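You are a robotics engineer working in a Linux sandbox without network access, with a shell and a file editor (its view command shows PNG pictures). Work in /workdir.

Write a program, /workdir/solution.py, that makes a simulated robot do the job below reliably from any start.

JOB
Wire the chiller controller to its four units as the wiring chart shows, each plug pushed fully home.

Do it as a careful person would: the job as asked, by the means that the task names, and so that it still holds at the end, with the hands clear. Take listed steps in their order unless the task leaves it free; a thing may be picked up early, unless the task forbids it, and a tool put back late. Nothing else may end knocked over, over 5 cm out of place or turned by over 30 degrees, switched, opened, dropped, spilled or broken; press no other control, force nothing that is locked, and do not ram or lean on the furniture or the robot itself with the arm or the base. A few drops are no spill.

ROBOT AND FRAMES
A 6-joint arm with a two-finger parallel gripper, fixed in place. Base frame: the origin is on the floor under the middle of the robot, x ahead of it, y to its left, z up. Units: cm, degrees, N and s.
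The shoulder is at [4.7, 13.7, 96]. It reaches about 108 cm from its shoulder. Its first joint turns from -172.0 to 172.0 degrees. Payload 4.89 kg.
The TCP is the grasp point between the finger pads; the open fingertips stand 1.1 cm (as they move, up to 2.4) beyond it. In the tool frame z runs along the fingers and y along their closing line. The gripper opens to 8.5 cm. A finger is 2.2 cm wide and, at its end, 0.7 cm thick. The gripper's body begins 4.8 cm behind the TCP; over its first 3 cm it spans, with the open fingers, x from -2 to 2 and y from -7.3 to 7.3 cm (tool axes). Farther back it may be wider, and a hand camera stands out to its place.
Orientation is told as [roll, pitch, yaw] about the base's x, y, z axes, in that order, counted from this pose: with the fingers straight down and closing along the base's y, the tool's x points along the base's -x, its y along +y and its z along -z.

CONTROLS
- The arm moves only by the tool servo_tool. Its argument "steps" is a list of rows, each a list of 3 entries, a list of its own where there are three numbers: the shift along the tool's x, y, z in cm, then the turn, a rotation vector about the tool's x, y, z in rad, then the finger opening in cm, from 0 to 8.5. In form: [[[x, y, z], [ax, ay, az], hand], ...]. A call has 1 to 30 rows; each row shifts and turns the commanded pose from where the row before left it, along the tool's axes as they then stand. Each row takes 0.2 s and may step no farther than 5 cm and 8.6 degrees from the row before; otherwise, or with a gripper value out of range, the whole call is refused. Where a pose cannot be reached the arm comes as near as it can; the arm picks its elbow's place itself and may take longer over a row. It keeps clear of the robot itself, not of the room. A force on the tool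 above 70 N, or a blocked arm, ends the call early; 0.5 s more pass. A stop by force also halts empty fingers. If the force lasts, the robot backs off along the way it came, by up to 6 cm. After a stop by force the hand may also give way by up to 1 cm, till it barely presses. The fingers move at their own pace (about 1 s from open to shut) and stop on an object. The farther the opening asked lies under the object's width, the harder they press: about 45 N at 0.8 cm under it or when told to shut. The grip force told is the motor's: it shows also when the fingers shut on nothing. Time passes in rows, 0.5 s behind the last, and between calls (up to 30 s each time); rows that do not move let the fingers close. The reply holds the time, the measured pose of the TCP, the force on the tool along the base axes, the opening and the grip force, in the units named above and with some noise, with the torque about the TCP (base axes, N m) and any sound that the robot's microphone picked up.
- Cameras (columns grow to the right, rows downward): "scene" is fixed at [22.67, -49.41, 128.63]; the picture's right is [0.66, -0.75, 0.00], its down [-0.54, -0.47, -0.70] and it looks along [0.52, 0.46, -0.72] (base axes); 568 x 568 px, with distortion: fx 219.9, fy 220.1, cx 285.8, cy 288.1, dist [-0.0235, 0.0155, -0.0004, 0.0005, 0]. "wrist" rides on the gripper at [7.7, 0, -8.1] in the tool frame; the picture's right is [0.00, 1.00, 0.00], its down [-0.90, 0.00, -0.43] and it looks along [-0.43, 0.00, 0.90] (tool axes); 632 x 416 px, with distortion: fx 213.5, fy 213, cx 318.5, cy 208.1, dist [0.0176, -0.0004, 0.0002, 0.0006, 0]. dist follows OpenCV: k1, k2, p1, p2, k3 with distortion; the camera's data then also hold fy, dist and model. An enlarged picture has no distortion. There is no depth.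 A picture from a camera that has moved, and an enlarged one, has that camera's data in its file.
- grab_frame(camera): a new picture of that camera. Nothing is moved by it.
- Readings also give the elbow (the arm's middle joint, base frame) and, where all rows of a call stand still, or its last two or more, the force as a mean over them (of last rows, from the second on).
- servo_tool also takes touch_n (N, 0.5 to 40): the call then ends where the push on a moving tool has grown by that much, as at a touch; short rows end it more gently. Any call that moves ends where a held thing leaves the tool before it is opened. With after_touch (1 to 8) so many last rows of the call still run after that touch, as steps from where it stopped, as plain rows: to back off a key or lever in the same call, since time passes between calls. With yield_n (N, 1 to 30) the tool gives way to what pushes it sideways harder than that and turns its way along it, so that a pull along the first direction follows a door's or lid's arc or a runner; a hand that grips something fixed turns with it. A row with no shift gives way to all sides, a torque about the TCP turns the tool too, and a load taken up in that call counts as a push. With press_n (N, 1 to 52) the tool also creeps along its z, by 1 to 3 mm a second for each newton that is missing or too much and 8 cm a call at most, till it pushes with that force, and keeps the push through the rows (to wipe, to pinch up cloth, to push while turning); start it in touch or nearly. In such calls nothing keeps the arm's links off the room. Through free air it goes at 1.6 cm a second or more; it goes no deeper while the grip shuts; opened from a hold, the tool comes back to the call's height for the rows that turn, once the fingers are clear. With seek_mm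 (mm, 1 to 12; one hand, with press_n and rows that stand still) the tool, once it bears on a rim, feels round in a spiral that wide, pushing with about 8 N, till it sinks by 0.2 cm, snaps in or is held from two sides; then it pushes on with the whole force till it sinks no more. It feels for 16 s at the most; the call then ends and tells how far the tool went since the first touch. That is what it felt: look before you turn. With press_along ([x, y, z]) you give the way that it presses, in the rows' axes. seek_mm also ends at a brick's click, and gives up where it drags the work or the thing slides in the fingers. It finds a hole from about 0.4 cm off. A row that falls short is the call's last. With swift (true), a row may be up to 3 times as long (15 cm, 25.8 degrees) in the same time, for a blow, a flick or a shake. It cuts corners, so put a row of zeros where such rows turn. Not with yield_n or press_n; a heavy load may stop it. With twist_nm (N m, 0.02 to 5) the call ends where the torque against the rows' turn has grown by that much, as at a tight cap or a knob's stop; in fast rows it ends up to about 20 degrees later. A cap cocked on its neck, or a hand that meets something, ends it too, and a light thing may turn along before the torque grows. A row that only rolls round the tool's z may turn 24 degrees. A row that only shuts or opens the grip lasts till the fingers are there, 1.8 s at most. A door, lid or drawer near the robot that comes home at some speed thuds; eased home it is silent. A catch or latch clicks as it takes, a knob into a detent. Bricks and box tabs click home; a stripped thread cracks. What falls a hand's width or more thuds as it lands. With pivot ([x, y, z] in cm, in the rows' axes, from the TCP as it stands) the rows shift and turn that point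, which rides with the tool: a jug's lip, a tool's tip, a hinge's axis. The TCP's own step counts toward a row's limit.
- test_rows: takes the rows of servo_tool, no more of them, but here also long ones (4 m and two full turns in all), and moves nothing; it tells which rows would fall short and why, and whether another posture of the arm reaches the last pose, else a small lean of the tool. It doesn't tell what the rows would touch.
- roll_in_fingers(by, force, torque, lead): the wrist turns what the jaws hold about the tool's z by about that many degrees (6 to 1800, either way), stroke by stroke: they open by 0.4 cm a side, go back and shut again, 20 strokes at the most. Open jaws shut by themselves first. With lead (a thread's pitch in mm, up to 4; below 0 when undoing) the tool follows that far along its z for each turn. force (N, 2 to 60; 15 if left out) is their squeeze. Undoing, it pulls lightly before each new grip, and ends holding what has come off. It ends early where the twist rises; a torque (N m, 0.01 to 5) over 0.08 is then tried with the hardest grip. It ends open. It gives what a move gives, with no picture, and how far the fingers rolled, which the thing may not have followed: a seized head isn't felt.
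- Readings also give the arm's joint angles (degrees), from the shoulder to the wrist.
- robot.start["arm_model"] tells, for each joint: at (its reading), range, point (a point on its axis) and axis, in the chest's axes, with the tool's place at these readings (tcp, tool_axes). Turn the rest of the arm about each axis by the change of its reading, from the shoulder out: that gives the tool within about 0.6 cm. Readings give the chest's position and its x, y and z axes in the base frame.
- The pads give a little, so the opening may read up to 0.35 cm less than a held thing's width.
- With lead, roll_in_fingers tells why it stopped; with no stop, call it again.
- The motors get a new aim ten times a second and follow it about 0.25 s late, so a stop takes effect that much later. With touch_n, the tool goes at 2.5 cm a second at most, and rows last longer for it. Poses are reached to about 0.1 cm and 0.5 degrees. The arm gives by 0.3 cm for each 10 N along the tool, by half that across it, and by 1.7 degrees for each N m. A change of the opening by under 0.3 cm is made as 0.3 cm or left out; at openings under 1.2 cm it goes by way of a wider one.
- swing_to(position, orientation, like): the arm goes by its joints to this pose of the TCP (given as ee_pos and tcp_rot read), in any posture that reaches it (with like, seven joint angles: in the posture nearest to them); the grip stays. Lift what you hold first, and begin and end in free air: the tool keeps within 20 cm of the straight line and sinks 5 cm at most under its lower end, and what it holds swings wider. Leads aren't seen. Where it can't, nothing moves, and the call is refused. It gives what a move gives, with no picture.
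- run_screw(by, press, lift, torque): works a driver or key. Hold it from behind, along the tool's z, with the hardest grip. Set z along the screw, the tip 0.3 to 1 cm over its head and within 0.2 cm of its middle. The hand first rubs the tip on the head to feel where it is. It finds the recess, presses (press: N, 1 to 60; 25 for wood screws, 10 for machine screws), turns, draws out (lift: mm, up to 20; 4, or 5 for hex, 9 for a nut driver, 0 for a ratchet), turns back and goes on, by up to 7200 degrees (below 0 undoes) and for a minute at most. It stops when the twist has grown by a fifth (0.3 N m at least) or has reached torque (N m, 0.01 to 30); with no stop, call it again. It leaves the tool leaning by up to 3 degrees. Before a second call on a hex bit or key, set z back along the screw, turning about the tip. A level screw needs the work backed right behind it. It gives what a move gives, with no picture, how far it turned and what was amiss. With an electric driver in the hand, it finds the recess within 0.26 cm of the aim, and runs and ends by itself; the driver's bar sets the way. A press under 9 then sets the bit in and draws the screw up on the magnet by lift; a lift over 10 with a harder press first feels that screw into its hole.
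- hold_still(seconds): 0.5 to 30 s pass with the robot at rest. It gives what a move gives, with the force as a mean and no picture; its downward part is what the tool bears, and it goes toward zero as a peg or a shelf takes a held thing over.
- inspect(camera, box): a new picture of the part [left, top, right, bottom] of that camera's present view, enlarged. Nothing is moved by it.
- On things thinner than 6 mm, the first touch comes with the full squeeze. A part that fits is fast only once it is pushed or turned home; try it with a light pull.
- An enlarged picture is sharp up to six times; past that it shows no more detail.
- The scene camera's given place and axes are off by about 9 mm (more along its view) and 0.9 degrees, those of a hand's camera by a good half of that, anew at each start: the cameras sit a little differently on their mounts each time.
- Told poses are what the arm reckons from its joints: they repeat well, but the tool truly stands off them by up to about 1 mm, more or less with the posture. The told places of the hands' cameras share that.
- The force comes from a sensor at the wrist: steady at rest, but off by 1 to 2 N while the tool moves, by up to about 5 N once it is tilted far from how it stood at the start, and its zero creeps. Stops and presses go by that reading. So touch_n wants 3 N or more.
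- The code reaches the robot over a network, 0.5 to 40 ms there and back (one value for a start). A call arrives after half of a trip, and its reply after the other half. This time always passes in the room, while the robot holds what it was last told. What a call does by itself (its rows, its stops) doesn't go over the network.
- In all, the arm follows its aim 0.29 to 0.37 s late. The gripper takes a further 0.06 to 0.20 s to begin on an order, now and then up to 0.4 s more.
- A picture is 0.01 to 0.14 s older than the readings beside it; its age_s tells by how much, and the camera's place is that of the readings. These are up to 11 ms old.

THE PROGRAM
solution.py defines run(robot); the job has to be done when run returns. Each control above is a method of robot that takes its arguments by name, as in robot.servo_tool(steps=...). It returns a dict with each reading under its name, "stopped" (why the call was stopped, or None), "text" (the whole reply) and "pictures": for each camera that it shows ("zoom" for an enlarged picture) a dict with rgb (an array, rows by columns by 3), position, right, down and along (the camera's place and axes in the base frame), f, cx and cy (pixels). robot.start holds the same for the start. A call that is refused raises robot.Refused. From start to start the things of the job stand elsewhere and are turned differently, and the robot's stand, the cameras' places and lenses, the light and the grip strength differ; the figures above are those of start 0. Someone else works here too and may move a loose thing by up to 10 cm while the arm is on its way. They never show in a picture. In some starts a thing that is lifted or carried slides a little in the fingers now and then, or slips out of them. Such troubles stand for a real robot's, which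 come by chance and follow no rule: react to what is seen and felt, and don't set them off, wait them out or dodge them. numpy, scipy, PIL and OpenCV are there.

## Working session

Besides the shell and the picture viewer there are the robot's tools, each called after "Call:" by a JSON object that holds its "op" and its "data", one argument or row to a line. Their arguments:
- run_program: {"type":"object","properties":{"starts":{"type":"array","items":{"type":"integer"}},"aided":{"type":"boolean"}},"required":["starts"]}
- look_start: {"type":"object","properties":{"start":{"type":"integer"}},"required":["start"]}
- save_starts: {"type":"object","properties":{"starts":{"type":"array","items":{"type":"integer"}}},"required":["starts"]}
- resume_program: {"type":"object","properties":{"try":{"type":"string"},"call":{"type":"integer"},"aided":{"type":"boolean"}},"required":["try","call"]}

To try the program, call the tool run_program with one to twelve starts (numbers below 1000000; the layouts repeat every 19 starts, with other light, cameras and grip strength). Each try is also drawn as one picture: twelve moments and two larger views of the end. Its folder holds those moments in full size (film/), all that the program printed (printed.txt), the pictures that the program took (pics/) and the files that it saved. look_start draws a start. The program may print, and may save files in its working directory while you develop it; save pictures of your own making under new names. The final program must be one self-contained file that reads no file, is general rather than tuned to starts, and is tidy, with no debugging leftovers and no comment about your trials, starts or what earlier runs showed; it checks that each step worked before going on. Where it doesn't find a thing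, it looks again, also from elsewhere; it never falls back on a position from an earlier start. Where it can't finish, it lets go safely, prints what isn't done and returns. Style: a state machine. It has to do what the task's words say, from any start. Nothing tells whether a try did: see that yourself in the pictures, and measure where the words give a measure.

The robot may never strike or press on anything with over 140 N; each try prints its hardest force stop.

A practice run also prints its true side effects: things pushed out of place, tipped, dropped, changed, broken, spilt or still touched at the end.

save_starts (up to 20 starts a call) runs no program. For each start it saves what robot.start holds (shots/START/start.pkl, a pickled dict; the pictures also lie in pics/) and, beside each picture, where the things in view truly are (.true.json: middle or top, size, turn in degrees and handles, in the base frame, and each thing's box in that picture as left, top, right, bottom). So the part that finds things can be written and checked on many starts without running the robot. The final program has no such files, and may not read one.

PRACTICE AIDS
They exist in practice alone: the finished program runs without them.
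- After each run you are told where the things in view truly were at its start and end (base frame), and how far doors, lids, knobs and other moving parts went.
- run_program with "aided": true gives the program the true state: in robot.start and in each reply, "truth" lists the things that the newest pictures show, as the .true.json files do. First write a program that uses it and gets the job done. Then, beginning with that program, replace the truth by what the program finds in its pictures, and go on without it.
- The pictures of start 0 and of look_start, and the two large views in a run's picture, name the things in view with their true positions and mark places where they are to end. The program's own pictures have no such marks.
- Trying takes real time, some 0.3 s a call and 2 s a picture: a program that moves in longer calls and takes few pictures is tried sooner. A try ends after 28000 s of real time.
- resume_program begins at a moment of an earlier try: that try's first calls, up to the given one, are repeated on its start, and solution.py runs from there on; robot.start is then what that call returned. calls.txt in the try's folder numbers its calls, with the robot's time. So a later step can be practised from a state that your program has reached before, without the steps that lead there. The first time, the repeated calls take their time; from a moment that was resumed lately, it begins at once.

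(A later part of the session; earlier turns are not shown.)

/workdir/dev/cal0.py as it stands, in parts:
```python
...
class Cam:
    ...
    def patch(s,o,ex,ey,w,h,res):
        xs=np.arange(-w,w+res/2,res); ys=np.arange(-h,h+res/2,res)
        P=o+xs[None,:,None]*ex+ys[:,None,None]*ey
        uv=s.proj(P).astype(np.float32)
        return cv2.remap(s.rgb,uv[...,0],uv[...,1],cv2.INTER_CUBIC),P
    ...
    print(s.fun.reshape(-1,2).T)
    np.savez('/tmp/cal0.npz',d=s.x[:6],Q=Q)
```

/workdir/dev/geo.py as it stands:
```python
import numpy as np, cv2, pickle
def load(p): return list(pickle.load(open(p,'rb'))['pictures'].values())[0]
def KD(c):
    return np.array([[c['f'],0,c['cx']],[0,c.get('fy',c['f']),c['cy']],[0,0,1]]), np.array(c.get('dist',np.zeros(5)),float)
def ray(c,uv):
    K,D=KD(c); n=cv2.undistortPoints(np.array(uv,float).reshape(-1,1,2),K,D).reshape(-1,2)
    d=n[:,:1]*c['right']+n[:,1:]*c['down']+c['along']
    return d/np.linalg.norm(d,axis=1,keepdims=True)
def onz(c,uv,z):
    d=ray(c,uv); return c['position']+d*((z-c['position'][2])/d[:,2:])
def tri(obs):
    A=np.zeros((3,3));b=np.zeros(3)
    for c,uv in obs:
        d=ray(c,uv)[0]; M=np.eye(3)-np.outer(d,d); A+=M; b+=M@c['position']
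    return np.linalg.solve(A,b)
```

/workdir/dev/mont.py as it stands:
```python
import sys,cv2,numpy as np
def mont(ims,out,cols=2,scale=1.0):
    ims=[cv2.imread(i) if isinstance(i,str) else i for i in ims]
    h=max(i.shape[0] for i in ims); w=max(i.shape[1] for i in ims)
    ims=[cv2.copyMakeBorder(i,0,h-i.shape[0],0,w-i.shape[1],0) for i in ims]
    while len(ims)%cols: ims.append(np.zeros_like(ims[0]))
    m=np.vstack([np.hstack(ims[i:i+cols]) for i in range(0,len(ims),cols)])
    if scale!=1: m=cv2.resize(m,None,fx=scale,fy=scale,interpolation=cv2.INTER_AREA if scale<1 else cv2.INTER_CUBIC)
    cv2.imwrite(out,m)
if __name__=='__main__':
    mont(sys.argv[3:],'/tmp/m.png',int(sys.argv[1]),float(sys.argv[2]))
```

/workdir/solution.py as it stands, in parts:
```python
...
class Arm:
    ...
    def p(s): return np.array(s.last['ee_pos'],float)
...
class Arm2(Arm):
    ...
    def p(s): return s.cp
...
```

View /tmp/m.png

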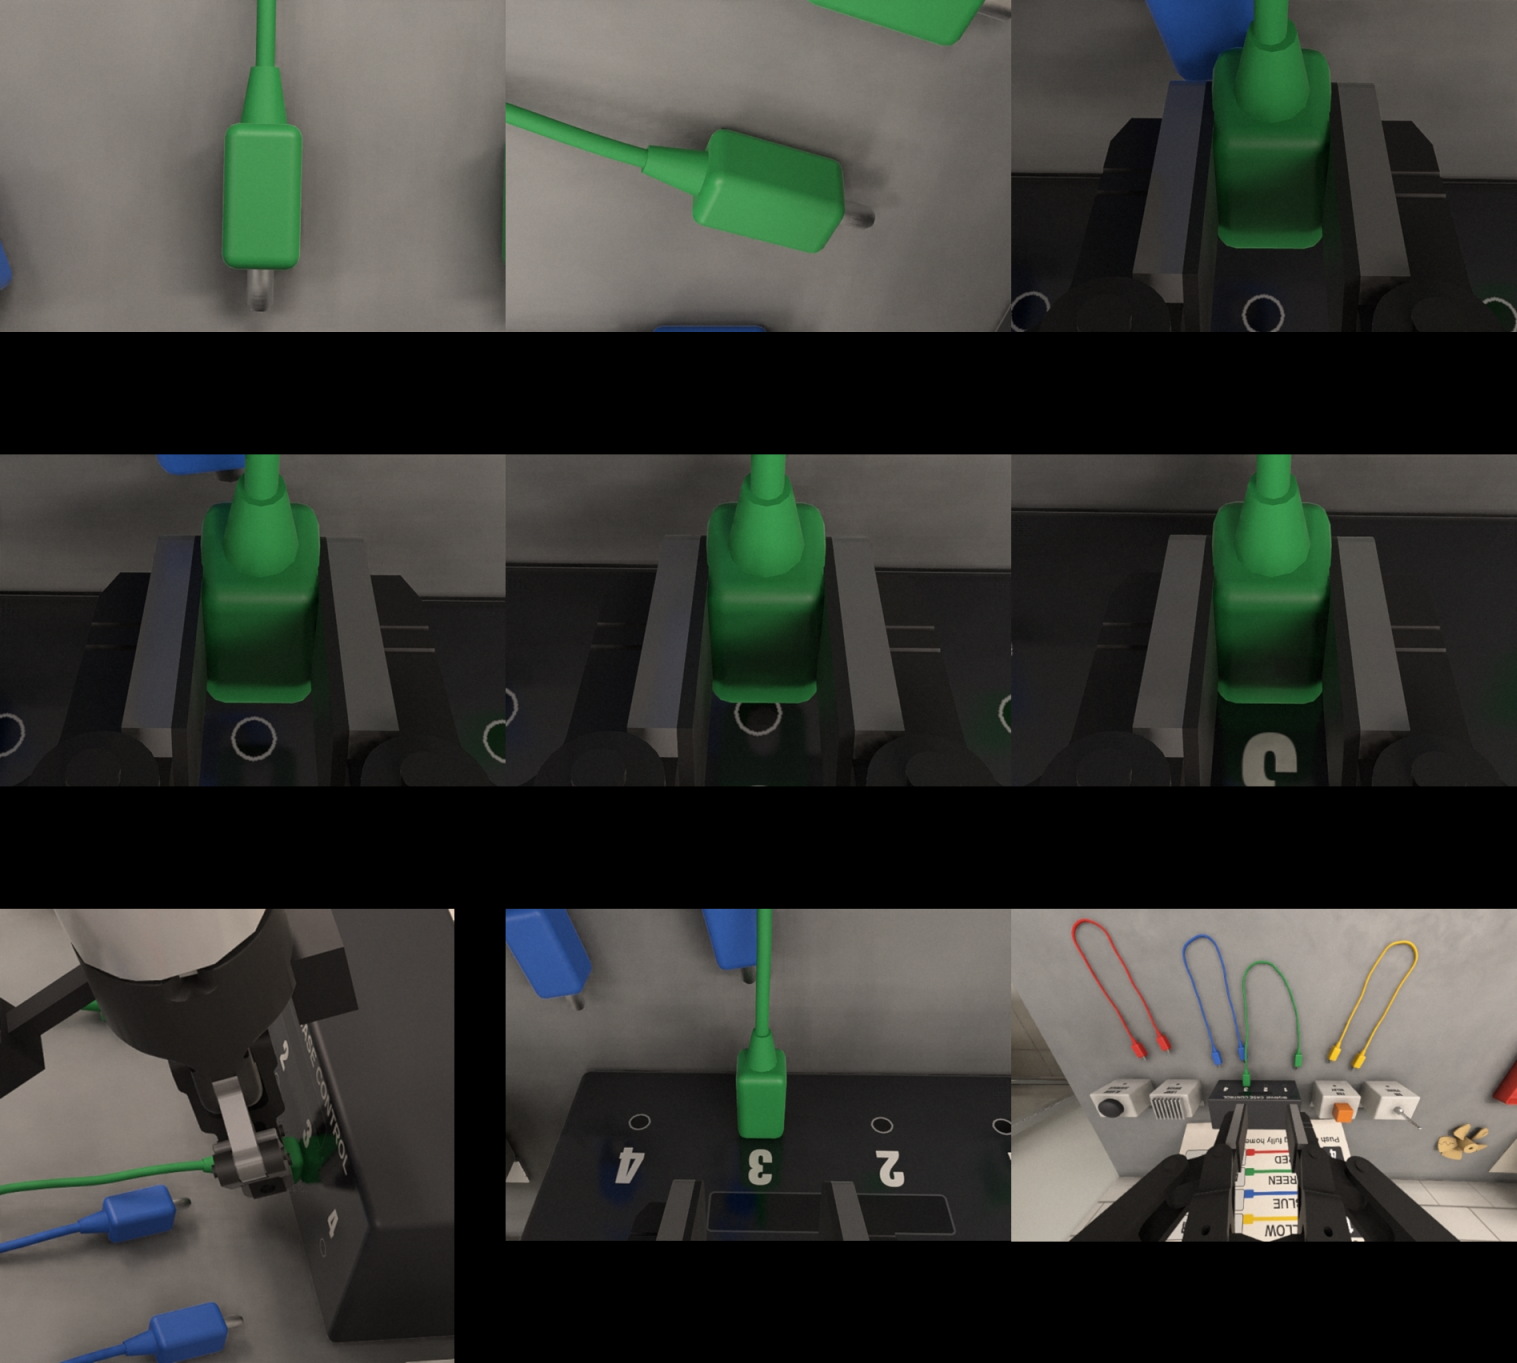

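```bash
cd /workdir; cat > dev/hue.py <<'EOF'
import sys; sys.path.insert(0,'dev')
from cal0 import *
import json
for i in range(19):
    s=pickle.load(open(f'shots/{i}/start.pkl','rb'))
    for cam in ['wrist']:
        c=s['pictures'][cam]; rgb=c['rgb'].astype(np.float32)
        mx=rgb.max(2); mn=rgb.min(2); m=((mx-mn)<.25*mx)&(mx>60)&(mx<245)
        g=np.median(rgb[m]/rgb[m].mean(1,keepdims=True),0)
        w=rgb/g; hsv=cv2.cvtColor(w/255,cv2.COLOR_RGB2HSV)
        out=[]
        for t in json.load(open(f'shots/{i}/pics/000_{cam}.true.json'))['things']:
            if 'plug' in t['name'] and 'box' in t:
                l,tp,r,b=np.clip(t['box'],0,None); h=hsv[tp:b,l:r].reshape(-1,3)
                if len(h)<20: continue
                h=h[np.argsort(-h[:,1]*h[:,2])[:20]]
                if np.median(h[:,1])>.3: out.append(f"{t['name'][0]}:{np.median((h[:,0]+30)%360-30):.0f},{np.median(h[:,1]):.2f},{np.median(h[:,2]):.2f}")
        print(i,g.round(2),' '.join(out[::2]))
EOF
python3 dev/hue.py
cat > dev/plugdim.py <<'EOF'
import sys; sys.path.insert(0,'dev')
from cal0 import *
d=np.load('/tmp/cal0.npz')['d']
a=np.radians(-55); ax=np.array([np.cos(a),np.sin(a),0]); sd=np.array([-np.sin(a),np.cos(a),0]); Z=np.array([0,0,1.])
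P=np.array([58.9,-27.0,74.75]); ims=[]
for n,ey in [('top',sd),('side',Z)]:
    c=Cam(load(f'runs/006_start0/{n}.pkl'),d); im,_=c.patch(P,ax,-ey,4,1.6,.01); im=im[...,::-1].copy()
    for k in range(0,801,50): cv2.line(im,(k,0),(k,12 if k%100 else 25),(255,255,255))
    for k in range(10,321,50): cv2.line(im,(0,k),(12,k),(255,255,255))
    ims.append(im)
    if n=='top':
        ch=im[...,1].astype(float)-im[...,[0,2]].mean(2); m=ch>ch.max()*.45
        print([(round(x*.01-4,2),m[:,x].sum()) for x in range(100,600,10)])
mont(ims,'/tmp/m.png',1,1.5)
EOF
python3 dev/plugdim.py | sed 's/np.int64//g'
```

```text
0 [1.05 1.01 0.94] b:220,0.72,0.62 y:48,0.86,0.82 g:136,0.64,0.48
1 [0.99 1.01 1.01] r:2,0.74,0.72 b:220,0.73,0.69 y:48,0.80,0.92 g:138,0.62,0.60
2 [0.98 1.   1.02] r:2,0.71,0.81 b:221,0.69,0.69 y:48,0.77,0.94 g:139,0.64,0.49
3 [1.01 1.   0.99] r:2,0.72,0.69 b:221,0.59,0.54 y:51,0.72,0.91 g:137,0.60,0.61
4 [0.97 1.01 1.02] r:2,0.72,0.77 b:219,0.73,0.66 y:46,0.77,0.82 g:138,0.59,0.51
5 [0.96 0.99 1.04] r:2,0.69,0.84 b:220,0.69,0.68 y:46,0.78,0.78 g:137,0.57,0.45
6 [0.97 1.01 1.02] r:2,0.72,0.73 b:220,0.71,0.66 y:46,0.78,0.87 g:138,0.57,0.53
7 [1.06 1.   0.94] r:2,0.70,0.84 b:220,0.73,0.72 y:47,0.83,0.82 g:137,0.59,0.58
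8 [1.03 1.01 0.95] r:2,0.69,0.88 b:220,0.68,0.80 y:48,0.63,0.87 g:137,0.59,0.56
9 [0.97 1.   1.03] b:221,0.70,0.68 y:46,0.81,0.85 g:139,0.62,0.53
10 [1.03 0.99 0.97] r:2,0.73,0.83 b:220,0.69,0.74 y:47,0.75,0.94 g:138,0.55,0.58
11 [0.97 0.99 1.03] r:2,0.73,0.73 b:220,0.71,0.67 y:46,0.81,0.83 g:138,0.62,0.49
12 [1.01 1.   1.  ] r:2,0.74,0.70 b:220,0.69,0.94 y:59,0.79,0.99 g:138,0.63,0.69
13 [0.95 1.02 1.03] r:1,0.72,0.77 b:220,0.73,0.72 y:47,0.78,0.91
14 [1.06 0.99 0.95] r:2,0.71,0.82 b:221,0.68,0.73 y:47,0.83,0.88 g:137,0.63,0.51
15 [0.95 0.99 1.05] r:2,0.71,0.90 b:220,0.69,0.79 y:46,0.78,0.94 g:138,0.61,0.61
16 [0.98 0.99 1.02] r:1,0.70,0.76 b:222,0.63,0.72
17 [0.98 1.   1.02] r:1,0.67,0.72 b:221,0.63,0.75 g:138,0.51,0.60
18 [0.99 1.   1.01] r:2,0.73,0.70 b:221,0.69,0.60 y:46,0.77,0.79 g:137,0.58,0.48
[(-3.0, (39)), (-2.9, (39)), (-2.8, (39)), (-2.7, (38)), (-2.6, (60)), (-2.5, (63)), (-2.4, (66)), (-2.3, (69)), (-2.2, (73)), (-2.1, (77)), (-2.0, (79)), (-1.9, (83)), (-1.8, (86)), (-1.7, (89)), (-1.6, (93)), (-1.5, (96)), (-1.4, (133)), (-1.3, (153)), (-1.2, (159)), (-1.1, (162)), (-1.0, (162)), (-0.9, (162)), (-0.8, (162)), (-0.7, (161)), (-0.6, (161)), (-0.5, (161)), (-0.4, (161)), (-0.3, (161)), (-0.2, (161)), (-0.1, (161)), (0.0, (161)), (0.1, (161)), (0.2, (161)), (0.3, (161)), (0.4, (162)), (0.5, (162)), (0.6, (162)), (0.7, (162)), (0.8, (162)), (0.9, (161)), (1.0, (161)), (1.1, (161)), (1.2, (161)), (1.3, (161)), (1.4, (156)), (1.5, (146)), (1.6, (0)), (1.7, (0)), (1.8, (0)), (1.9, (0))]
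```

View /tmp/m.png

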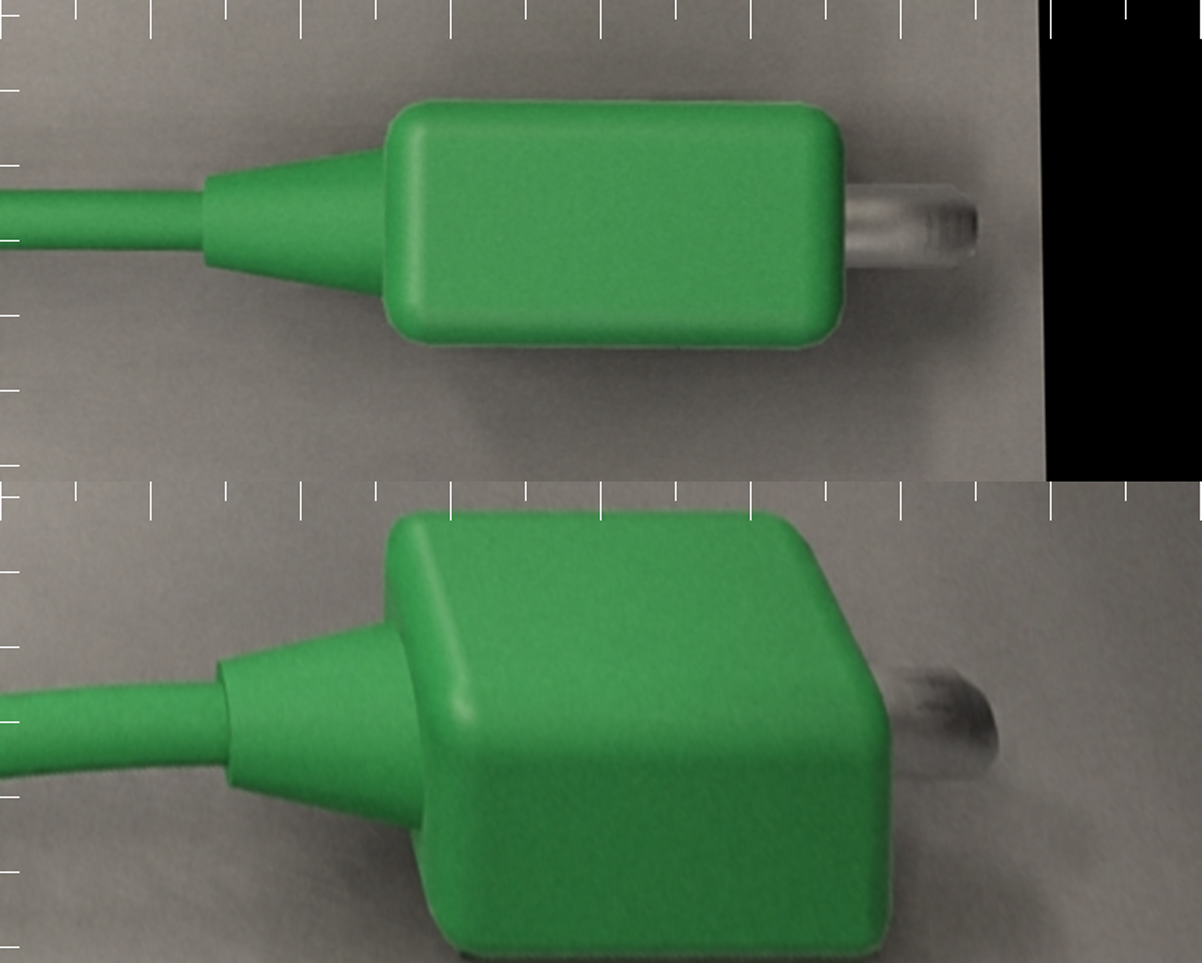

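```bash
mkdir -p /workdir/src; cd /workdir; cat > src/a_head.py <<'EOF'
"""Wire the chiller controller to its four units as the wiring chart shows.

The hand camera finds the controller, is calibrated on its ports, and reads the
chart and the units' labels. Then the plugs are fitted one by one: choose, grasp,
carry, aim, push home, release. At the end every plug is looked at once more.

Once the controller is found, everything is in the bench frame: the origin is on
the bench under the middle of the controller's front, x runs into the sockets,
y to the left and z up. Lengths are in cm, forces in N and angles in degrees.
"""
import itertools

import cv2
import numpy as np
from scipy.optimize import least_squares, linear_sum_assignment
from scipy.spatial.transform import Rotation

AHEAD, LEFT, UP = np.eye(3)

# The hand, in the tool frame.
CAMERA_PLACE = np.array([7.7, 0.0, -8.1])
CAMERA_SIGHT = np.array([-0.43, 0.0, 0.903])
PICTURE_SIZE = np.array([632, 416])
FINGER_ROW = 235
WIDE_OPEN = 8.5

# The equipment.
ROUGH_BENCH_HEIGHT = 75.0
REACH = 115.0
CONTROLLER_SIZE = np.array([8.0, 19.0, 9.6])
UNIT_SIZE = np.array([7.5, 8.0, 8.0])
PORT_PITCH = 4.4
SOCKET_HEIGHT = 3.0
HUE_BANDS = {"red": (-14, 13), "yellow": (39, 68), "green": (110, 165), "blue": (208, 238)}

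# A plug, about the middle of its body, with x towards the pin.
BODY_HALF = np.array([1.5, 0.8, 0.85])
BODY_ROUNDING = 0.3
PIN_LENGTH = 0.95
CONE_LENGTH = 1.2
CONE_RADII = (0.48, 0.3)


class Trouble(Exception):
    """The job cannot go on."""


def turned(yaw=0.0, pitch=0.0, roll=0.0):
    """Axes turned left by yaw, nose up by pitch and about their x by roll."""
    return Rotation.from_euler("xyz", [roll, -pitch, yaw], degrees=True).as_matrix()


def hand_axes(yaw=0.0, lean=0.0):
    """Tool axes with the fingers down, the camera facing yaw and the hand leaning back."""
    return turned(yaw, lean) @ np.diag([-1.0, 1.0, -1.0])


def bearing(vector):
    return float(np.degrees(np.arctan2(vector[1], vector[0])))


def wrapped(angle):
    return (angle + 180.0) % 360.0 - 180.0


def disc(diameter):
    size = int(round(diameter)) | 1
    return cv2.getStructuringElement(cv2.MORPH_ELLIPSE, (size, size))

EOF
cat > src/b_view.py <<'EOF'

class View:
    """A picture with its camera, corrected for the mount's error and set in a frame."""

    def __init__(self, picture, origin=np.zeros(3), frame=np.eye(3), mount=np.zeros(6), white=np.ones(3)):
        told = np.column_stack([picture[key] for key in ("right", "down", "along")])
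        told = frame.T @ Rotation.from_matrix(told).as_matrix()
        self.picture = picture
        self.eye = frame.T @ (picture["position"] - origin) + told @ mount[:3]
        self.axes = told @ Rotation.from_rotvec(mount[3:]).as_matrix()
        self.focal = np.array([picture["f"], picture.get("fy", picture["f"])])
        self.centre = np.array([picture["cx"], picture["cy"]])
        self.dist = np.array(picture.get("dist", np.zeros(5)), float)
        self.white = white

    @property
    def rgb(self):
        return (self.picture["rgb"] / self.white).astype(np.float32)

    @property
    def grey(self):
        return self.rgb.mean(axis=2)

    def project(self, points):
        local = (np.asarray(points) - self.eye) @ self.axes
        depth = np.maximum(local[..., 2], 1e-3)
        x, y = np.clip(local[..., 0] / depth, -2.5, 2.5), np.clip(local[..., 1] / depth, -2.5, 2.5)
        k1, k2, p1, p2, _ = self.dist
        r = x * x + y * y
        gain = 1 + k1 * r + k2 * r * r
        bent = (x * gain + 2 * p1 * x * y + p2 * (r + 2 * x * x),
                y * gain + 2 * p2 * x * y + p1 * (r + 2 * y * y))
        return np.stack(bent, axis=-1) * self.focal + self.centre

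    def meet(self, pixels, axis, level):
        """Where the pixels' rays meet the plane on which the given coordinate equals level."""
        flat = (np.reshape(pixels, (-1, 1, 2)) - self.centre) / self.focal
        flat = cv2.undistortPoints(flat, np.eye(3), self.dist).reshape(-1, 2)
        rays = np.column_stack([flat, np.ones(len(flat))]) @ self.axes.T
        runs = (level - self.eye[axis]) / rays[:, axis]
        return self.eye + rays * np.where(runs > 0, runs, 1e4)[:, None]

    def sample(self, image, points, outside=0.0):
        return sampled(image, self.project(points), outside)

    def shows(self, point, margin=12):
        pixel = self.project(point)
        return bool(np.all(pixel > margin) and np.all(pixel < PICTURE_SIZE - margin))

    def colour_masks(self, least=0.36):
        hue, saturation, value = cv2.split(cv2.cvtColor(cv2.GaussianBlur(self.rgb, (0, 0), 0.6), cv2.COLOR_RGB2HSV))
        hue = (hue + 30) % 360 - 30
        vivid = (saturation > least) & (saturation * value > 22)
        return {colour: (vivid & (hue > low) & (hue < high)).astype(np.float32)
                for colour, (low, high) in HUE_BANDS.items()}


def sampled(image, pixels, outside=0.0):
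    pixels = pixels.astype(np.float32)
    return cv2.remap(image, pixels[..., 0], pixels[..., 1], cv2.INTER_LINEAR, borderValue=outside)


def plane_grid(middle, across, down, half_width, half_height, step):
    """Points of a plane, laid out like the pixels of a picture."""
    columns, rows = (np.arange(-round(half / step), round(half / step) + 1) * step
                     for half in (half_width, half_height))
    return middle + columns[None, :, None] * across + rows[:, None, None] * down


def white_of(picture):
    """The colour that grey things have in this camera."""
    pixels = picture["rgb"].reshape(-1, 3).astype(float)
    top = pixels.max(axis=1)
    greys = pixels[(np.ptp(pixels, axis=1) < 0.25 * top) & (top > 50) & (top < 245)]
    return np.median(greys / greys.mean(axis=1, keepdims=True), axis=0) if len(greys) else np.ones(3)

EOF
cat > src/c_arm.py <<'EOF'

class Arm:
    """Moves the hand to poses of the working frame and takes pictures in it."""

    def __init__(self, robot):
        self.robot = robot
        self.reading = robot.start
        self.origin, self.frame = np.zeros(3), np.eye(3)
        self.mount = np.zeros(6)
        self.white = white_of(robot.start["pictures"]["wrist"])
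        self.opening = min(float(self.reading["width"]), WIDE_OPEN)
        self.goal, self.goal_axes = self.place, self.axes
        self.lens = robot.start["pictures"]["wrist"]

    def set_frame(self, origin, yaw):
        """Work in a frame that is given in the present one."""
        turn = turned(yaw)
        self.goal, self.goal_axes = turn.T @ (self.goal - origin), turn.T @ self.goal_axes
        self.origin, self.frame = self.origin + self.frame @ origin, self.frame @ turn

    @property
    def place(self):
        return self.frame.T @ (np.array(self.reading["ee_pos"]) - self.origin)

    @property
    def axes(self):
        roll, pitch, yaw = self.reading["tcp_rot"]
        return self.frame.T @ turned(yaw, -pitch, roll) @ hand_axes()

    @property
    def force(self):
        return self.frame.T @ np.array(self.reading.get("mean force", self.reading["force"]))

    @property
    def width(self):
        return self.reading["width"]

    def rows_through(self, poses, step, turn):
        rows, place, axes = [], self.goal, self.goal_axes
        for next_place, next_axes in poses:
            spin = Rotation.from_matrix(axes.T @ next_axes).as_rotvec()
            count = max(np.linalg.norm(next_place - place) / step, np.degrees(np.linalg.norm(spin)) / turn)
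            count = max(1, int(np.ceil(count)))
            shift = (next_place - place) / count
            for _ in range(count):
                row = [(axes.T @ shift).tolist(), (spin / count).tolist(), self.opening]
                place, axes = place + shift, axes @ Rotation.from_rotvec(spin / count).as_matrix()
                rows.append((row, place, axes))
        return rows

    def still_row(self):
        return [[0.0, 0.0, 0.0], [0.0, 0.0, 0.0], self.opening]

    def follow(self, poses, step=4.0, turn=7.0, rest=2, **options):
        """Go through the poses in straight lines. False if the move was stopped."""
        rows = self.rows_through(poses, step, turn)
        for first in range(0, len(rows), 28):
            part = rows[first:first + 28]
            pause = [self.still_row()] * (rest if first + 28 >= len(rows) else 0)
            self.reading = self.robot.servo_tool(steps=[row for row, _, _ in part] + pause, **options)
            self.goal, self.goal_axes = part[-1][1:]
            if self.reading["stopped"]:
                self.goal, self.goal_axes = self.place, self.axes
                return False
        return True

    def move(self, place, axes=None, **options):
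        return self.follow([(place, self.goal_axes if axes is None else axes)], **options)

    def grip(self, opening):
        self.opening = float(opening)
        self.reading = self.robot.servo_tool(steps=[self.still_row()] * 3)

    def view(self, picture):
        return View(picture, self.origin, self.frame, self.mount, self.white)

    def look(self, point=None, zoom=1.0):
        """A hand camera picture, enlarged round the point if one is given."""
        if point is None:
            return self.view(self.robot.grab_frame(camera="wrist")["pictures"]["wrist"])
        sight = self.frame @ self.axes
        camera = dict(self.lens, position=self.origin + self.frame @ self.place + sight @ CAMERA_PLACE,
                      right=sight[:, 1], along=sight @ CAMERA_SIGHT, down=np.cross(sight @ CAMERA_SIGHT, sight[:, 1]))
        half = PICTURE_SIZE / zoom / 2
        middle = np.clip(self.view(camera).project(point), half, PICTURE_SIZE - half)
        box = [int(round(edge)) for edge in (*(middle - half), *(middle + half))]
        return self.view(self.robot.inspect(camera="wrist", box=box)["pictures"]["zoom"])


def pose_facing(point, distance, yaw=0.0, lean=20.0):
    """The hand's pose that has the point in the middle of the camera's picture."""
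    axes = hand_axes(yaw, lean)
    return point - axes @ (CAMERA_PLACE + distance * CAMERA_SIGHT), axes


def pose_with_camera_at(eye, yaw=0.0, lean=0.0):
    axes = hand_axes(yaw, lean)
    return eye - axes @ CAMERA_PLACE, axes

EOF
cat > src/d_equipment.py <<'EOF'

def bearing_of_leads(view):
    """The direction from the robot in which things of the leads' colours lie."""
    angles = []
    for mask in view.colour_masks().values():
        thin = mask - cv2.morphologyEx(mask, cv2.MORPH_OPEN, disc(9))
        pixels = np.argwhere(thin > 0)[:, ::-1].astype(float)
        if len(pixels):
            points = view.meet(pixels, 2, ROUGH_BENCH_HEIGHT)
            distance = np.hypot(points[:, 0], points[:, 1])
            angles += [[bearing(point) for point in points[(distance > 35) & (distance < REACH)]]]
    medians = [np.median(group) for group in angles if len(group) > 5]
    return float(np.median(medians)) if medians else None


def dark_boxes(view):
    """Guesses (middle of the port row, yaw) for dark things of the controller's size."""
    step = 0.4
    level = ROUGH_BENCH_HEIGHT + CONTROLLER_SIZE[2] / 2
    grid = plane_grid(np.array([0.0, 0.0, level]), AHEAD, LEFT, REACH, REACH, step)
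    grey = view.sample(view.grey[:FINGER_ROW], grid, outside=np.nan)
    guesses = []
    for share in (0.55, 0.7, 0.42):
        dark = cv2.morphologyEx((grey < share * np.nanmedian(grey)).astype(np.uint8), cv2.MORPH_CLOSE, disc(3))
        dark = cv2.morphologyEx(dark, cv2.MORPH_OPEN, disc(5 / step))
        for outline in cv2.findContours(dark, cv2.RETR_EXTERNAL, cv2.CHAIN_APPROX_SIMPLE)[0]:
            (column, row), sides, angle = cv2.minAreaRect(outline)
            middle = grid[int(row), int(column)]
            yaw = angle if sides[0] < sides[1] else angle + 90
            yaw += 180 * (abs(wrapped(yaw - bearing(middle))) > 90)
            fits = 16 < max(sides) * step < 30 and 6 < min(sides) * step < 22 and np.hypot(*middle[:2]) > 40
            port_row = middle + turned(yaw) @ [-CONTROLLER_SIZE[0] / 2, 0, SOCKET_HEIGHT - CONTROLLER_SIZE[2] / 2]
            if fits and all(np.linalg.norm(port_row - other) > 6 for other, _ in guesses):
                guesses.append((port_row, wrapped(yaw)))
    return guesses


def socket_marks(view, middle, ringed, half_width, half_height, yaw=0.0, step=0.03):
    """(likeness, pixel) of what looks like a socket on the upright plane through middle, best first.

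    A port is a bright ring on a dark face, a unit's socket a dark hole in a light one."""
    rim = round(0.55 / step)
    radius = np.hypot(*np.mgrid[-rim:rim + 1, -rim:rim + 1]) * step
    pattern = np.exp(-((radius - 0.37) / 0.06) ** 2) if ringed else 1 / (1 + np.exp((0.33 - radius) / 0.025))
    across = -turned(yaw)[:, 1]
    grid = plane_grid(middle, across, -UP, half_width + 0.55, half_height + 0.55, step)
    face = view.sample(view.grey, grid)
    score = cv2.matchTemplate(face, pattern.astype(np.float32), cv2.TM_CCOEFF_NORMED)
    contrast = cv2.matchTemplate(face, (pattern - pattern.mean()).astype(np.float32), cv2.TM_CCORR)
    peaks = (score == cv2.dilate(score, disc(rim * 2))) & (score > 0.55) & (contrast > 8 * pattern.var() * pattern.size)
    marks = []
    for row, column in np.argwhere(peaks[1:-1, 1:-1]) + 1:
        down, right = ((a - c) / (2 * (a - 2 * b + c) - 1e-9)
                       for a, b, c in (score[row - 1:row + 2, column], score[row, column - 1:column + 2]))
        point = grid[row + rim, column + rim] + step * (right * across - down * UP)
        if view.shows(point, 6):
            marks.append((float(score[row, column]), view.project(point)))
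    return sorted(marks, key=lambda mark: -mark[0])


def ports_about(middle, yaw):
    return middle + np.outer((1.5 - np.arange(4)) * PORT_PITCH, turned(yaw)[:, 1])


def find_port_row(view, middle, yaw):
    """The middle and yaw of four evenly spaced ports near a guess, or None."""
    marks = socket_marks(view, middle, True, 15.0, 7.0, yaw, step=0.05)[:14]
    best = None
    for four in itertools.combinations(sorted(marks, key=lambda mark: -mark[1][0]), 4):
        pixels = np.array([pixel for _, pixel in four])
        gaps = np.diff(pixels, axis=0)
        length = np.linalg.norm(gaps.mean(axis=0))
        wanted = PORT_PITCH * view.focal[0] / np.linalg.norm(middle - view.eye)
        if np.abs(gaps - gaps.mean(axis=0)).max() > 0.15 * length or not 0.7 < length / wanted < 1.3:
            continue
        fit = least_squares(lambda x: (view.project(ports_about(x[:3], x[3])) - pixels).ravel(), [*middle, yaw])
        likeness = sum(score for score, _ in four)
        if np.abs(fit.fun).max() < 1.5 and (best is None or likeness > best[0]):
            best = likeness, fit.x[:3], fit.x[3]
    return best and best[1:]


def adjust(arm, sightings, sockets):
    """Fit the camera's mount and the sockets (ports first) to sightings (picture, socket, pixel)."""
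    def misses(x):
        points = x[6:].reshape(-1, 3)
        seen = [View(picture, arm.origin, arm.frame, x[:6]).project(points[index]) - pixel
                for picture, index, pixel in sightings]
        steps = np.diff(points[:4], axis=0)
        return np.concatenate([np.ravel(seen) / 0.5, x[:3] / 0.6, x[3:6] / 0.015,
                               (steps - steps.mean(axis=0)).ravel() / 0.01, steps[:, 2] / 0.005,
                               (points[4:, 2] - points[0, 2]) / 0.05])

    fit = least_squares(misses, np.concatenate([arm.mount, np.ravel(sockets)]), loss="soft_l1", f_scale=2.0)
    typical_miss = 0.5 * np.median(np.abs(fit.fun[:2 * len(sightings)]))
    return fit.x[:6], fit.x[6:].reshape(-1, 3), typical_miss

EOF
cat > src/t_survey.py <<'EOF'

import pickle
def run(robot):
    arm = Arm(robot)
    sc = robot.start['pictures']['scene']
    head = bearing_of_leads(View(sc, white=white_of(sc)))
    print('heading', head)
    arm.move(*pose_with_camera_at(turned(head) @ [50, 0, 116], head, 20))
    v = arm.look(); g = dark_boxes(v); print('boxes', g)
    for middle, yaw in g:
        arm.move(*pose_facing(middle, 34, yaw, 25))
        found = find_port_row(arm.look(middle, 2.2), middle, yaw); print('row', found)
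        if found: break
    middle, yaw = found
    arm.set_frame(middle - SOCKET_HEIGHT * UP, yaw)
    sockets = list(ports_about(SOCKET_HEIGHT * UP, 0)); sightings = []
    def sight(view, idx, w=1.3):
        for i in idx:
            m = socket_marks(view, sockets[i], i < 4, w, w)
            if m and m[0][0] > .7: sightings.append((view.picture, i, m[0][1]))
            else: print('miss', i, m[:1])
    for yaw, lean, d in [(0, 0, 25), (-35, 20, 26), (0, 42, 26), (35, 20, 26), (0, 20, 22)]:
        arm.move(*pose_facing(SOCKET_HEIGHT * UP, d, yaw, lean)); sight(arm.look(SOCKET_HEIGHT * UP, d / 8), range(4))
    arm.mount, s, miss = adjust(arm, sightings, sockets); sockets = list(s); print(arm.mount.round(3), s.round(2), miss)
    arm.move(*pose_with_camera_at(np.array([-26, 0, 32]), 0, 45))
    pics = {}
    marks = []
    for side in (1, -1):
        mid = np.array([s[:, 0].mean(), side * 27, s[0, 2]]); v = arm.look(mid, 2.6); pics[f'row{side}'] = v.picture
        marks += [(sc, v.meet(px, 0, mid[0])[0]) for sc, px in socket_marks(v, mid, False, 16, 1.0, step=.05)]
    marks.sort(key=lambda m: -m[0]); print([(round(a, 2), b.round(1).tolist()) for a, b in marks])
    pics['chart0'] = arm.look().picture; pics['chart'] = arm.look(np.array([14, 0, 14]), 2.2).picture
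    sockets += sorted([b for _, b in marks[:4]], key=lambda p: -p[1])
    for i in range(4, 8):
        for yaw in (-22, 0, 22):
            ok = arm.move(*pose_facing(sockets[i], 24, yaw, 32 if yaw == 0 else 20)); v = arm.look(sockets[i] + UP, 5); sight(v, [i]); pics[f'u{i}_{yaw}'] = v.picture
            if not ok or np.linalg.norm(arm.place - arm.goal) > .3: print('short', i, yaw, arm.reading['stopped'])
    arm.mount, s, miss = adjust(arm, sightings, sockets)
    yaw = bearing(s[0] - s[3]) - 90; o = s[:4].mean(0) - SOCKET_HEIGHT * UP
    arm.set_frame(o, yaw); s = (s - o) @ turned(yaw)
    print('RESULT', arm.mount.round(3), 'origin', arm.origin.round(2), 'yaw', round(bearing(arm.frame[:, 0]), 2), 'miss', round(miss, 2), s[4:].round(2).tolist(), (s[0, 1] - s[3, 1]).round(3))
    for y in (22, 0, -22):
        arm.move(*pose_with_camera_at(np.array([-17, y, 36]), 0, 0)); pics[f'top{y}'] = arm.look(np.array([-16, y, 0]), 1.9).picture
    pickle.dump(dict(pics=pics, origin=arm.origin, frame=arm.frame, mount=arm.mount, white=arm.white, sockets=s), open('survey.pkl', 'wb'))
EOF
cat src/[a-d]_*.py src/t_survey.py > solution.py; python3 - <<'EOF'
import pickle, solution as S
for i in range(19):
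    s=pickle.load(open(f'shots/{i}/start.pkl','rb')); sc=s['pictures']['scene']; w=s['pictures']['wrist']
    print(i, S.bearing_of_leads(S.View(sc,white=S.white_of(sc))), S.bearing_of_leads(S.View(w,white=S.white_of(w))))
EOF
```

```text
0 -25.919816224791475 -23.23037612626072
1 -27.379578216778803 -25.45374376917163
2 -32.94999528742559 -32.593766504446194
3 -21.58708341952846 -18.795096804894563
4 -20.785686517847548 -21.45659148780168
5 -34.09741111958239 -37.92788517374494
6 -35.90580411784629 -36.648094251278785
7 -26.103508880546926 -24.56756313406502
8 -29.251638917356665 -29.62759956530431
9 -27.3318399805312 -24.9032013235485
10 -21.45556501350731 -23.60038237554979
11 -16.9588947480442 -13.39372008513848
12 -22.217699753250923 -17.44286278045731
13 -15.518941500673998 -19.998568353021017
14 -30.516630095040824 -24.665923428454473
15 -35.80631302857823 -38.665600436070235
16 -16.644615188199026 -23.080070287868026
17 -22.64819266160629 -24.366952342033287
18 -17.305900259184007 -13.10076238025488
```

Call:
{"op": "run_program", "data": {
  "starts": [2,13]
}}

```text
start 2: the program ran to its end; ended at 55 s after 49 calls; force stops 0; side effects: none; picture: runs/007_start2/film.png
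truly, at the start (base frame, cm): red lead middle [40.7, -28.9, 74.3]; red plug middle [45.1, -41.3, 74.8], turned -173.0 degrees; red plug middle [39.1, -41.9, 74.8], turned -174.0 degrees; blue lead middle [44.1, -42.2, 74.3]; blue plug middle [57.3, -42.3, 74.8], turned -105.0 degrees; blue plug middle [55.7, -48.1, 74.8], turned -105.0 degrees; yellow lead middle [66.9, -12.3, 74.3]; yellow plug middle [79.9, -12.8, 74.8], turned -105.0 degrees; yellow plug middle [78.3, -18.6, 74.8], turned -105.0 degrees; green lead middle [58.7, -28.1, 74.3]; green plug middle [68.6, -36.7, 74.8], turned -144.0 degrees; green plug middle [63.7, -40.1, 74.8], turned -144.0 degrees
truly, at the end (base frame, cm): red lead middle [40.7, -28.9, 74.3]; red plug middle [45.1, -41.3, 74.8], turned -173.0 degrees; red plug middle [39.1, -41.9, 74.8], turned -174.0 degrees; blue lead middle [44.1, -42.2, 74.3]; blue plug middle [57.3, -42.3, 74.8], turned -105.0 degrees; blue plug middle [55.7, -48.1, 74.8], turned -105.0 degrees; yellow lead middle [66.9, -12.3, 74.3]; yellow plug middle [79.9, -12.8, 74.8], turned -105.0 degrees; yellow plug middle [78.3, -18.6, 74.8], turned -105.0 degrees; green lead middle [58.7, -28.1, 74.3]; green plug middle [68.6, -36.7, 74.8], turned -144.0 degrees; green plug middle [63.7, -40.1, 74.8], turned -144.0 degrees; wiring chart middle [81.6, -61.1, 87.3], turned -128.0 degrees
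heading -32.94999528742559
boxes [(array([ 69.97157288, -43.17157288,  78.        ]), -45.0), (array([ 26.46452036, -71.11554177,  78.        ]), 10.30484676361084)]
row (array([ 68.14590086, -41.84395461,  76.71477396]), np.float64(-44.83698588411021))
[ 0.358  0.036 -0.273 -0.003  0.     0.002] [[-0.15  6.97  3.31]
 [-0.16  2.58  3.31]
 [-0.18 -1.8   3.31]
 [-0.19 -6.19  3.31]] 0.10199412121723128
[(0.98, [-0.2, 18.3, 3.5]), (0.98, [-0.2, -17.6, 3.4]), (0.97, [-0.2, 30.1, 3.5]), (0.97, [-0.2, -29.6, 3.3])]
RESULT [ 0.385  0.054 -0.399 -0.004 -0.     0.003] origin [ 68.31 -41.44  74.06] yaw -45.06 miss 0.17 [[-0.04, 30.01, 3.02], [-0.03, 18.02, 3.02], [0.01, -18.02, 2.99], [-0.03, -30.03, 3.03]] 13.223

start 13: the program ran to its end; ended at 56 s after 49 calls; force stops 0; side effects: none; picture: runs/007_start13/film.png
truly, at the start (base frame, cm): red lead middle [53.5, -32.6, 74.3]; red plug middle [62.3, -42.3, 74.8], turned -151.0 degrees; red plug middle [57.0, -45.2, 74.8], turned -151.0 degrees; blue lead middle [61.1, -21.4, 74.3]; blue plug middle [73.6, -25.3, 74.8], turned -121.0 degrees; blue plug middle [70.6, -30.5, 74.8], turned -121.0 degrees; yellow lead middle [77.1, -1.4, 74.4]; yellow plug middle [88.0, -6.9, 74.8], turned -128.0 degrees; yellow plug middle [85.8, -12.0, 74.8], turned -132.0 degrees; green lead middle [73.0, -3.3, 74.4]; green plug middle [80.2, -14.6, 74.8], turned -168.0 degrees; green plug middle [74.1, -16.0, 74.8], turned -152.0 degrees
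truly, at the end (base frame, cm): red lead middle [53.5, -32.6, 74.3]; red plug middle [62.3, -42.3, 74.8], turned -151.0 degrees; red plug middle [57.0, -45.2, 74.8], turned -151.0 degrees; blue lead middle [61.1, -21.4, 74.3]; blue plug middle [73.6, -25.3, 74.8], turned -121.0 degrees; blue plug middle [70.6, -30.5, 74.8], turned -121.0 degrees; yellow lead middle [77.1, -1.4, 74.4]; yellow plug middle [88.0, -6.9, 74.8], turned -128.0 degrees; yellow plug middle [85.8, -12.0, 74.8], turned -132.0 degrees; green lead middle [73.0, -3.3, 74.4]; green plug middle [80.2, -14.6, 74.8], turned -168.0 degrees; green plug middle [74.1, -16.0, 74.8], turned -152.0 degrees; wiring chart middle [97.0, -44.6, 87.3], turned -128.0 degrees
heading -15.518941500673998
boxes [(array([ 80.8254331 , -32.31871929,  78.        ]), -46.0809211730957)]
row (array([ 78.96374219, -30.74067069,  76.45068137]), np.float64(-45.70856848425125))
[-0.024  0.578 -0.225  0.008 -0.001 -0.011] [[-0.23  6.47  3.53]
 [-0.16  2.11  3.53]
 [-0.09 -2.26  3.53]
 [-0.02 -6.63  3.53]] 0.09429612570083634
[(0.98, [-0.1, 18.0, 3.4]), (0.98, [-0.1, 30.2, 3.2]), (0.98, [-0.1, -29.3, 4.2]), (0.97, [-0.1, -17.7, 4.0])]
RESULT [-0.062  0.576 -0.258  0.008  0.    -0.011] origin [ 78.81 -30.72  73.98] yaw -44.8 miss 0.12 [[0.13, 30.01, 2.99], [0.09, 18.0, 3.0], [-0.06, -17.99, 3.01], [-0.08, -29.98, 3.01]] 13.123
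```

```bash
cd /workdir; python3 - <<'EOF'
import sys; sys.path.insert(0,'dev')
from mont import mont
import pickle
ims=[]
for r,ks in [('007_start2',['top22','top0','top-22']),('007_start13',['top22','chart','u7_0'])]:
    d=pickle.load(open(f'runs/{r}/survey.pkl','rb'))
    ims+=[d['pics'][k]['rgb'][...,::-1] for k in ks]
mont(ims,'/tmp/m.png',3,1)
EOF
```

```text
(no output)
```

View /tmp/m.png

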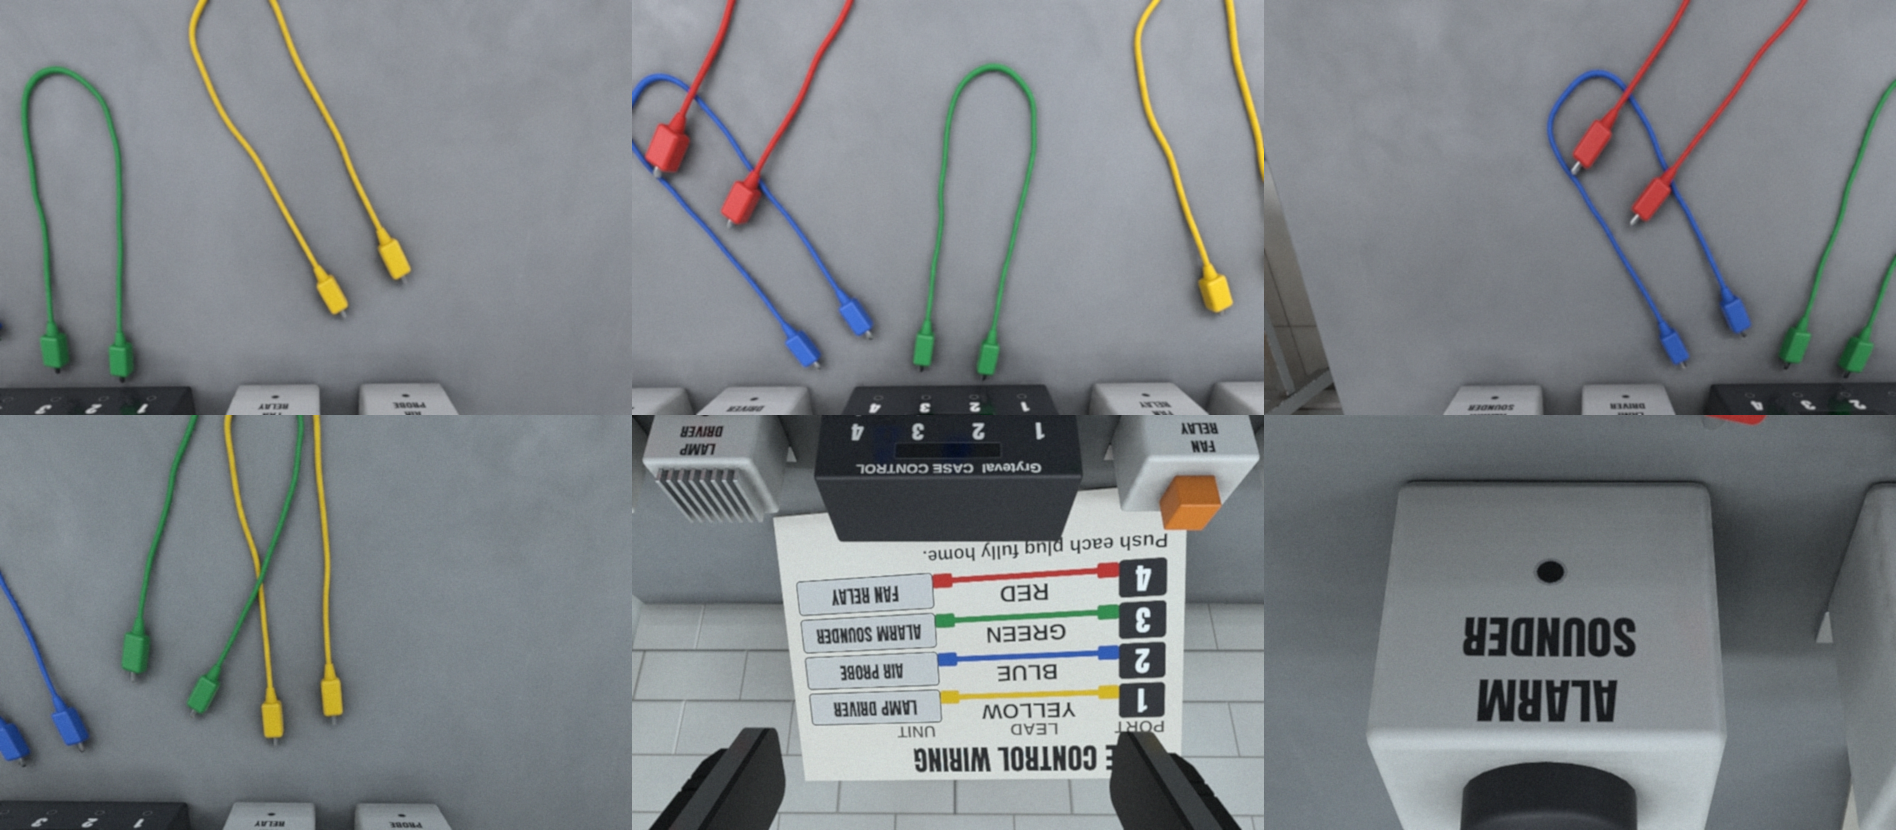

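```bash
cd /workdir; python3 - <<'EOF'
s=open('src/d_equipment.py').read()
s=s.replace("""steps[:, 2] / 0.005,
                               (points[4:, 2]""","""steps[:, 2] / 0.005,
                               (np.linalg.norm(steps, axis=1) - PORT_PITCH) / 0.004, (points[4:, 2]""")
open('src/d_equipment.py','w').write(s)
EOF
cat src/[a-d]_*.py src/t_survey.py > solution.py
```

```text
(no output)
```

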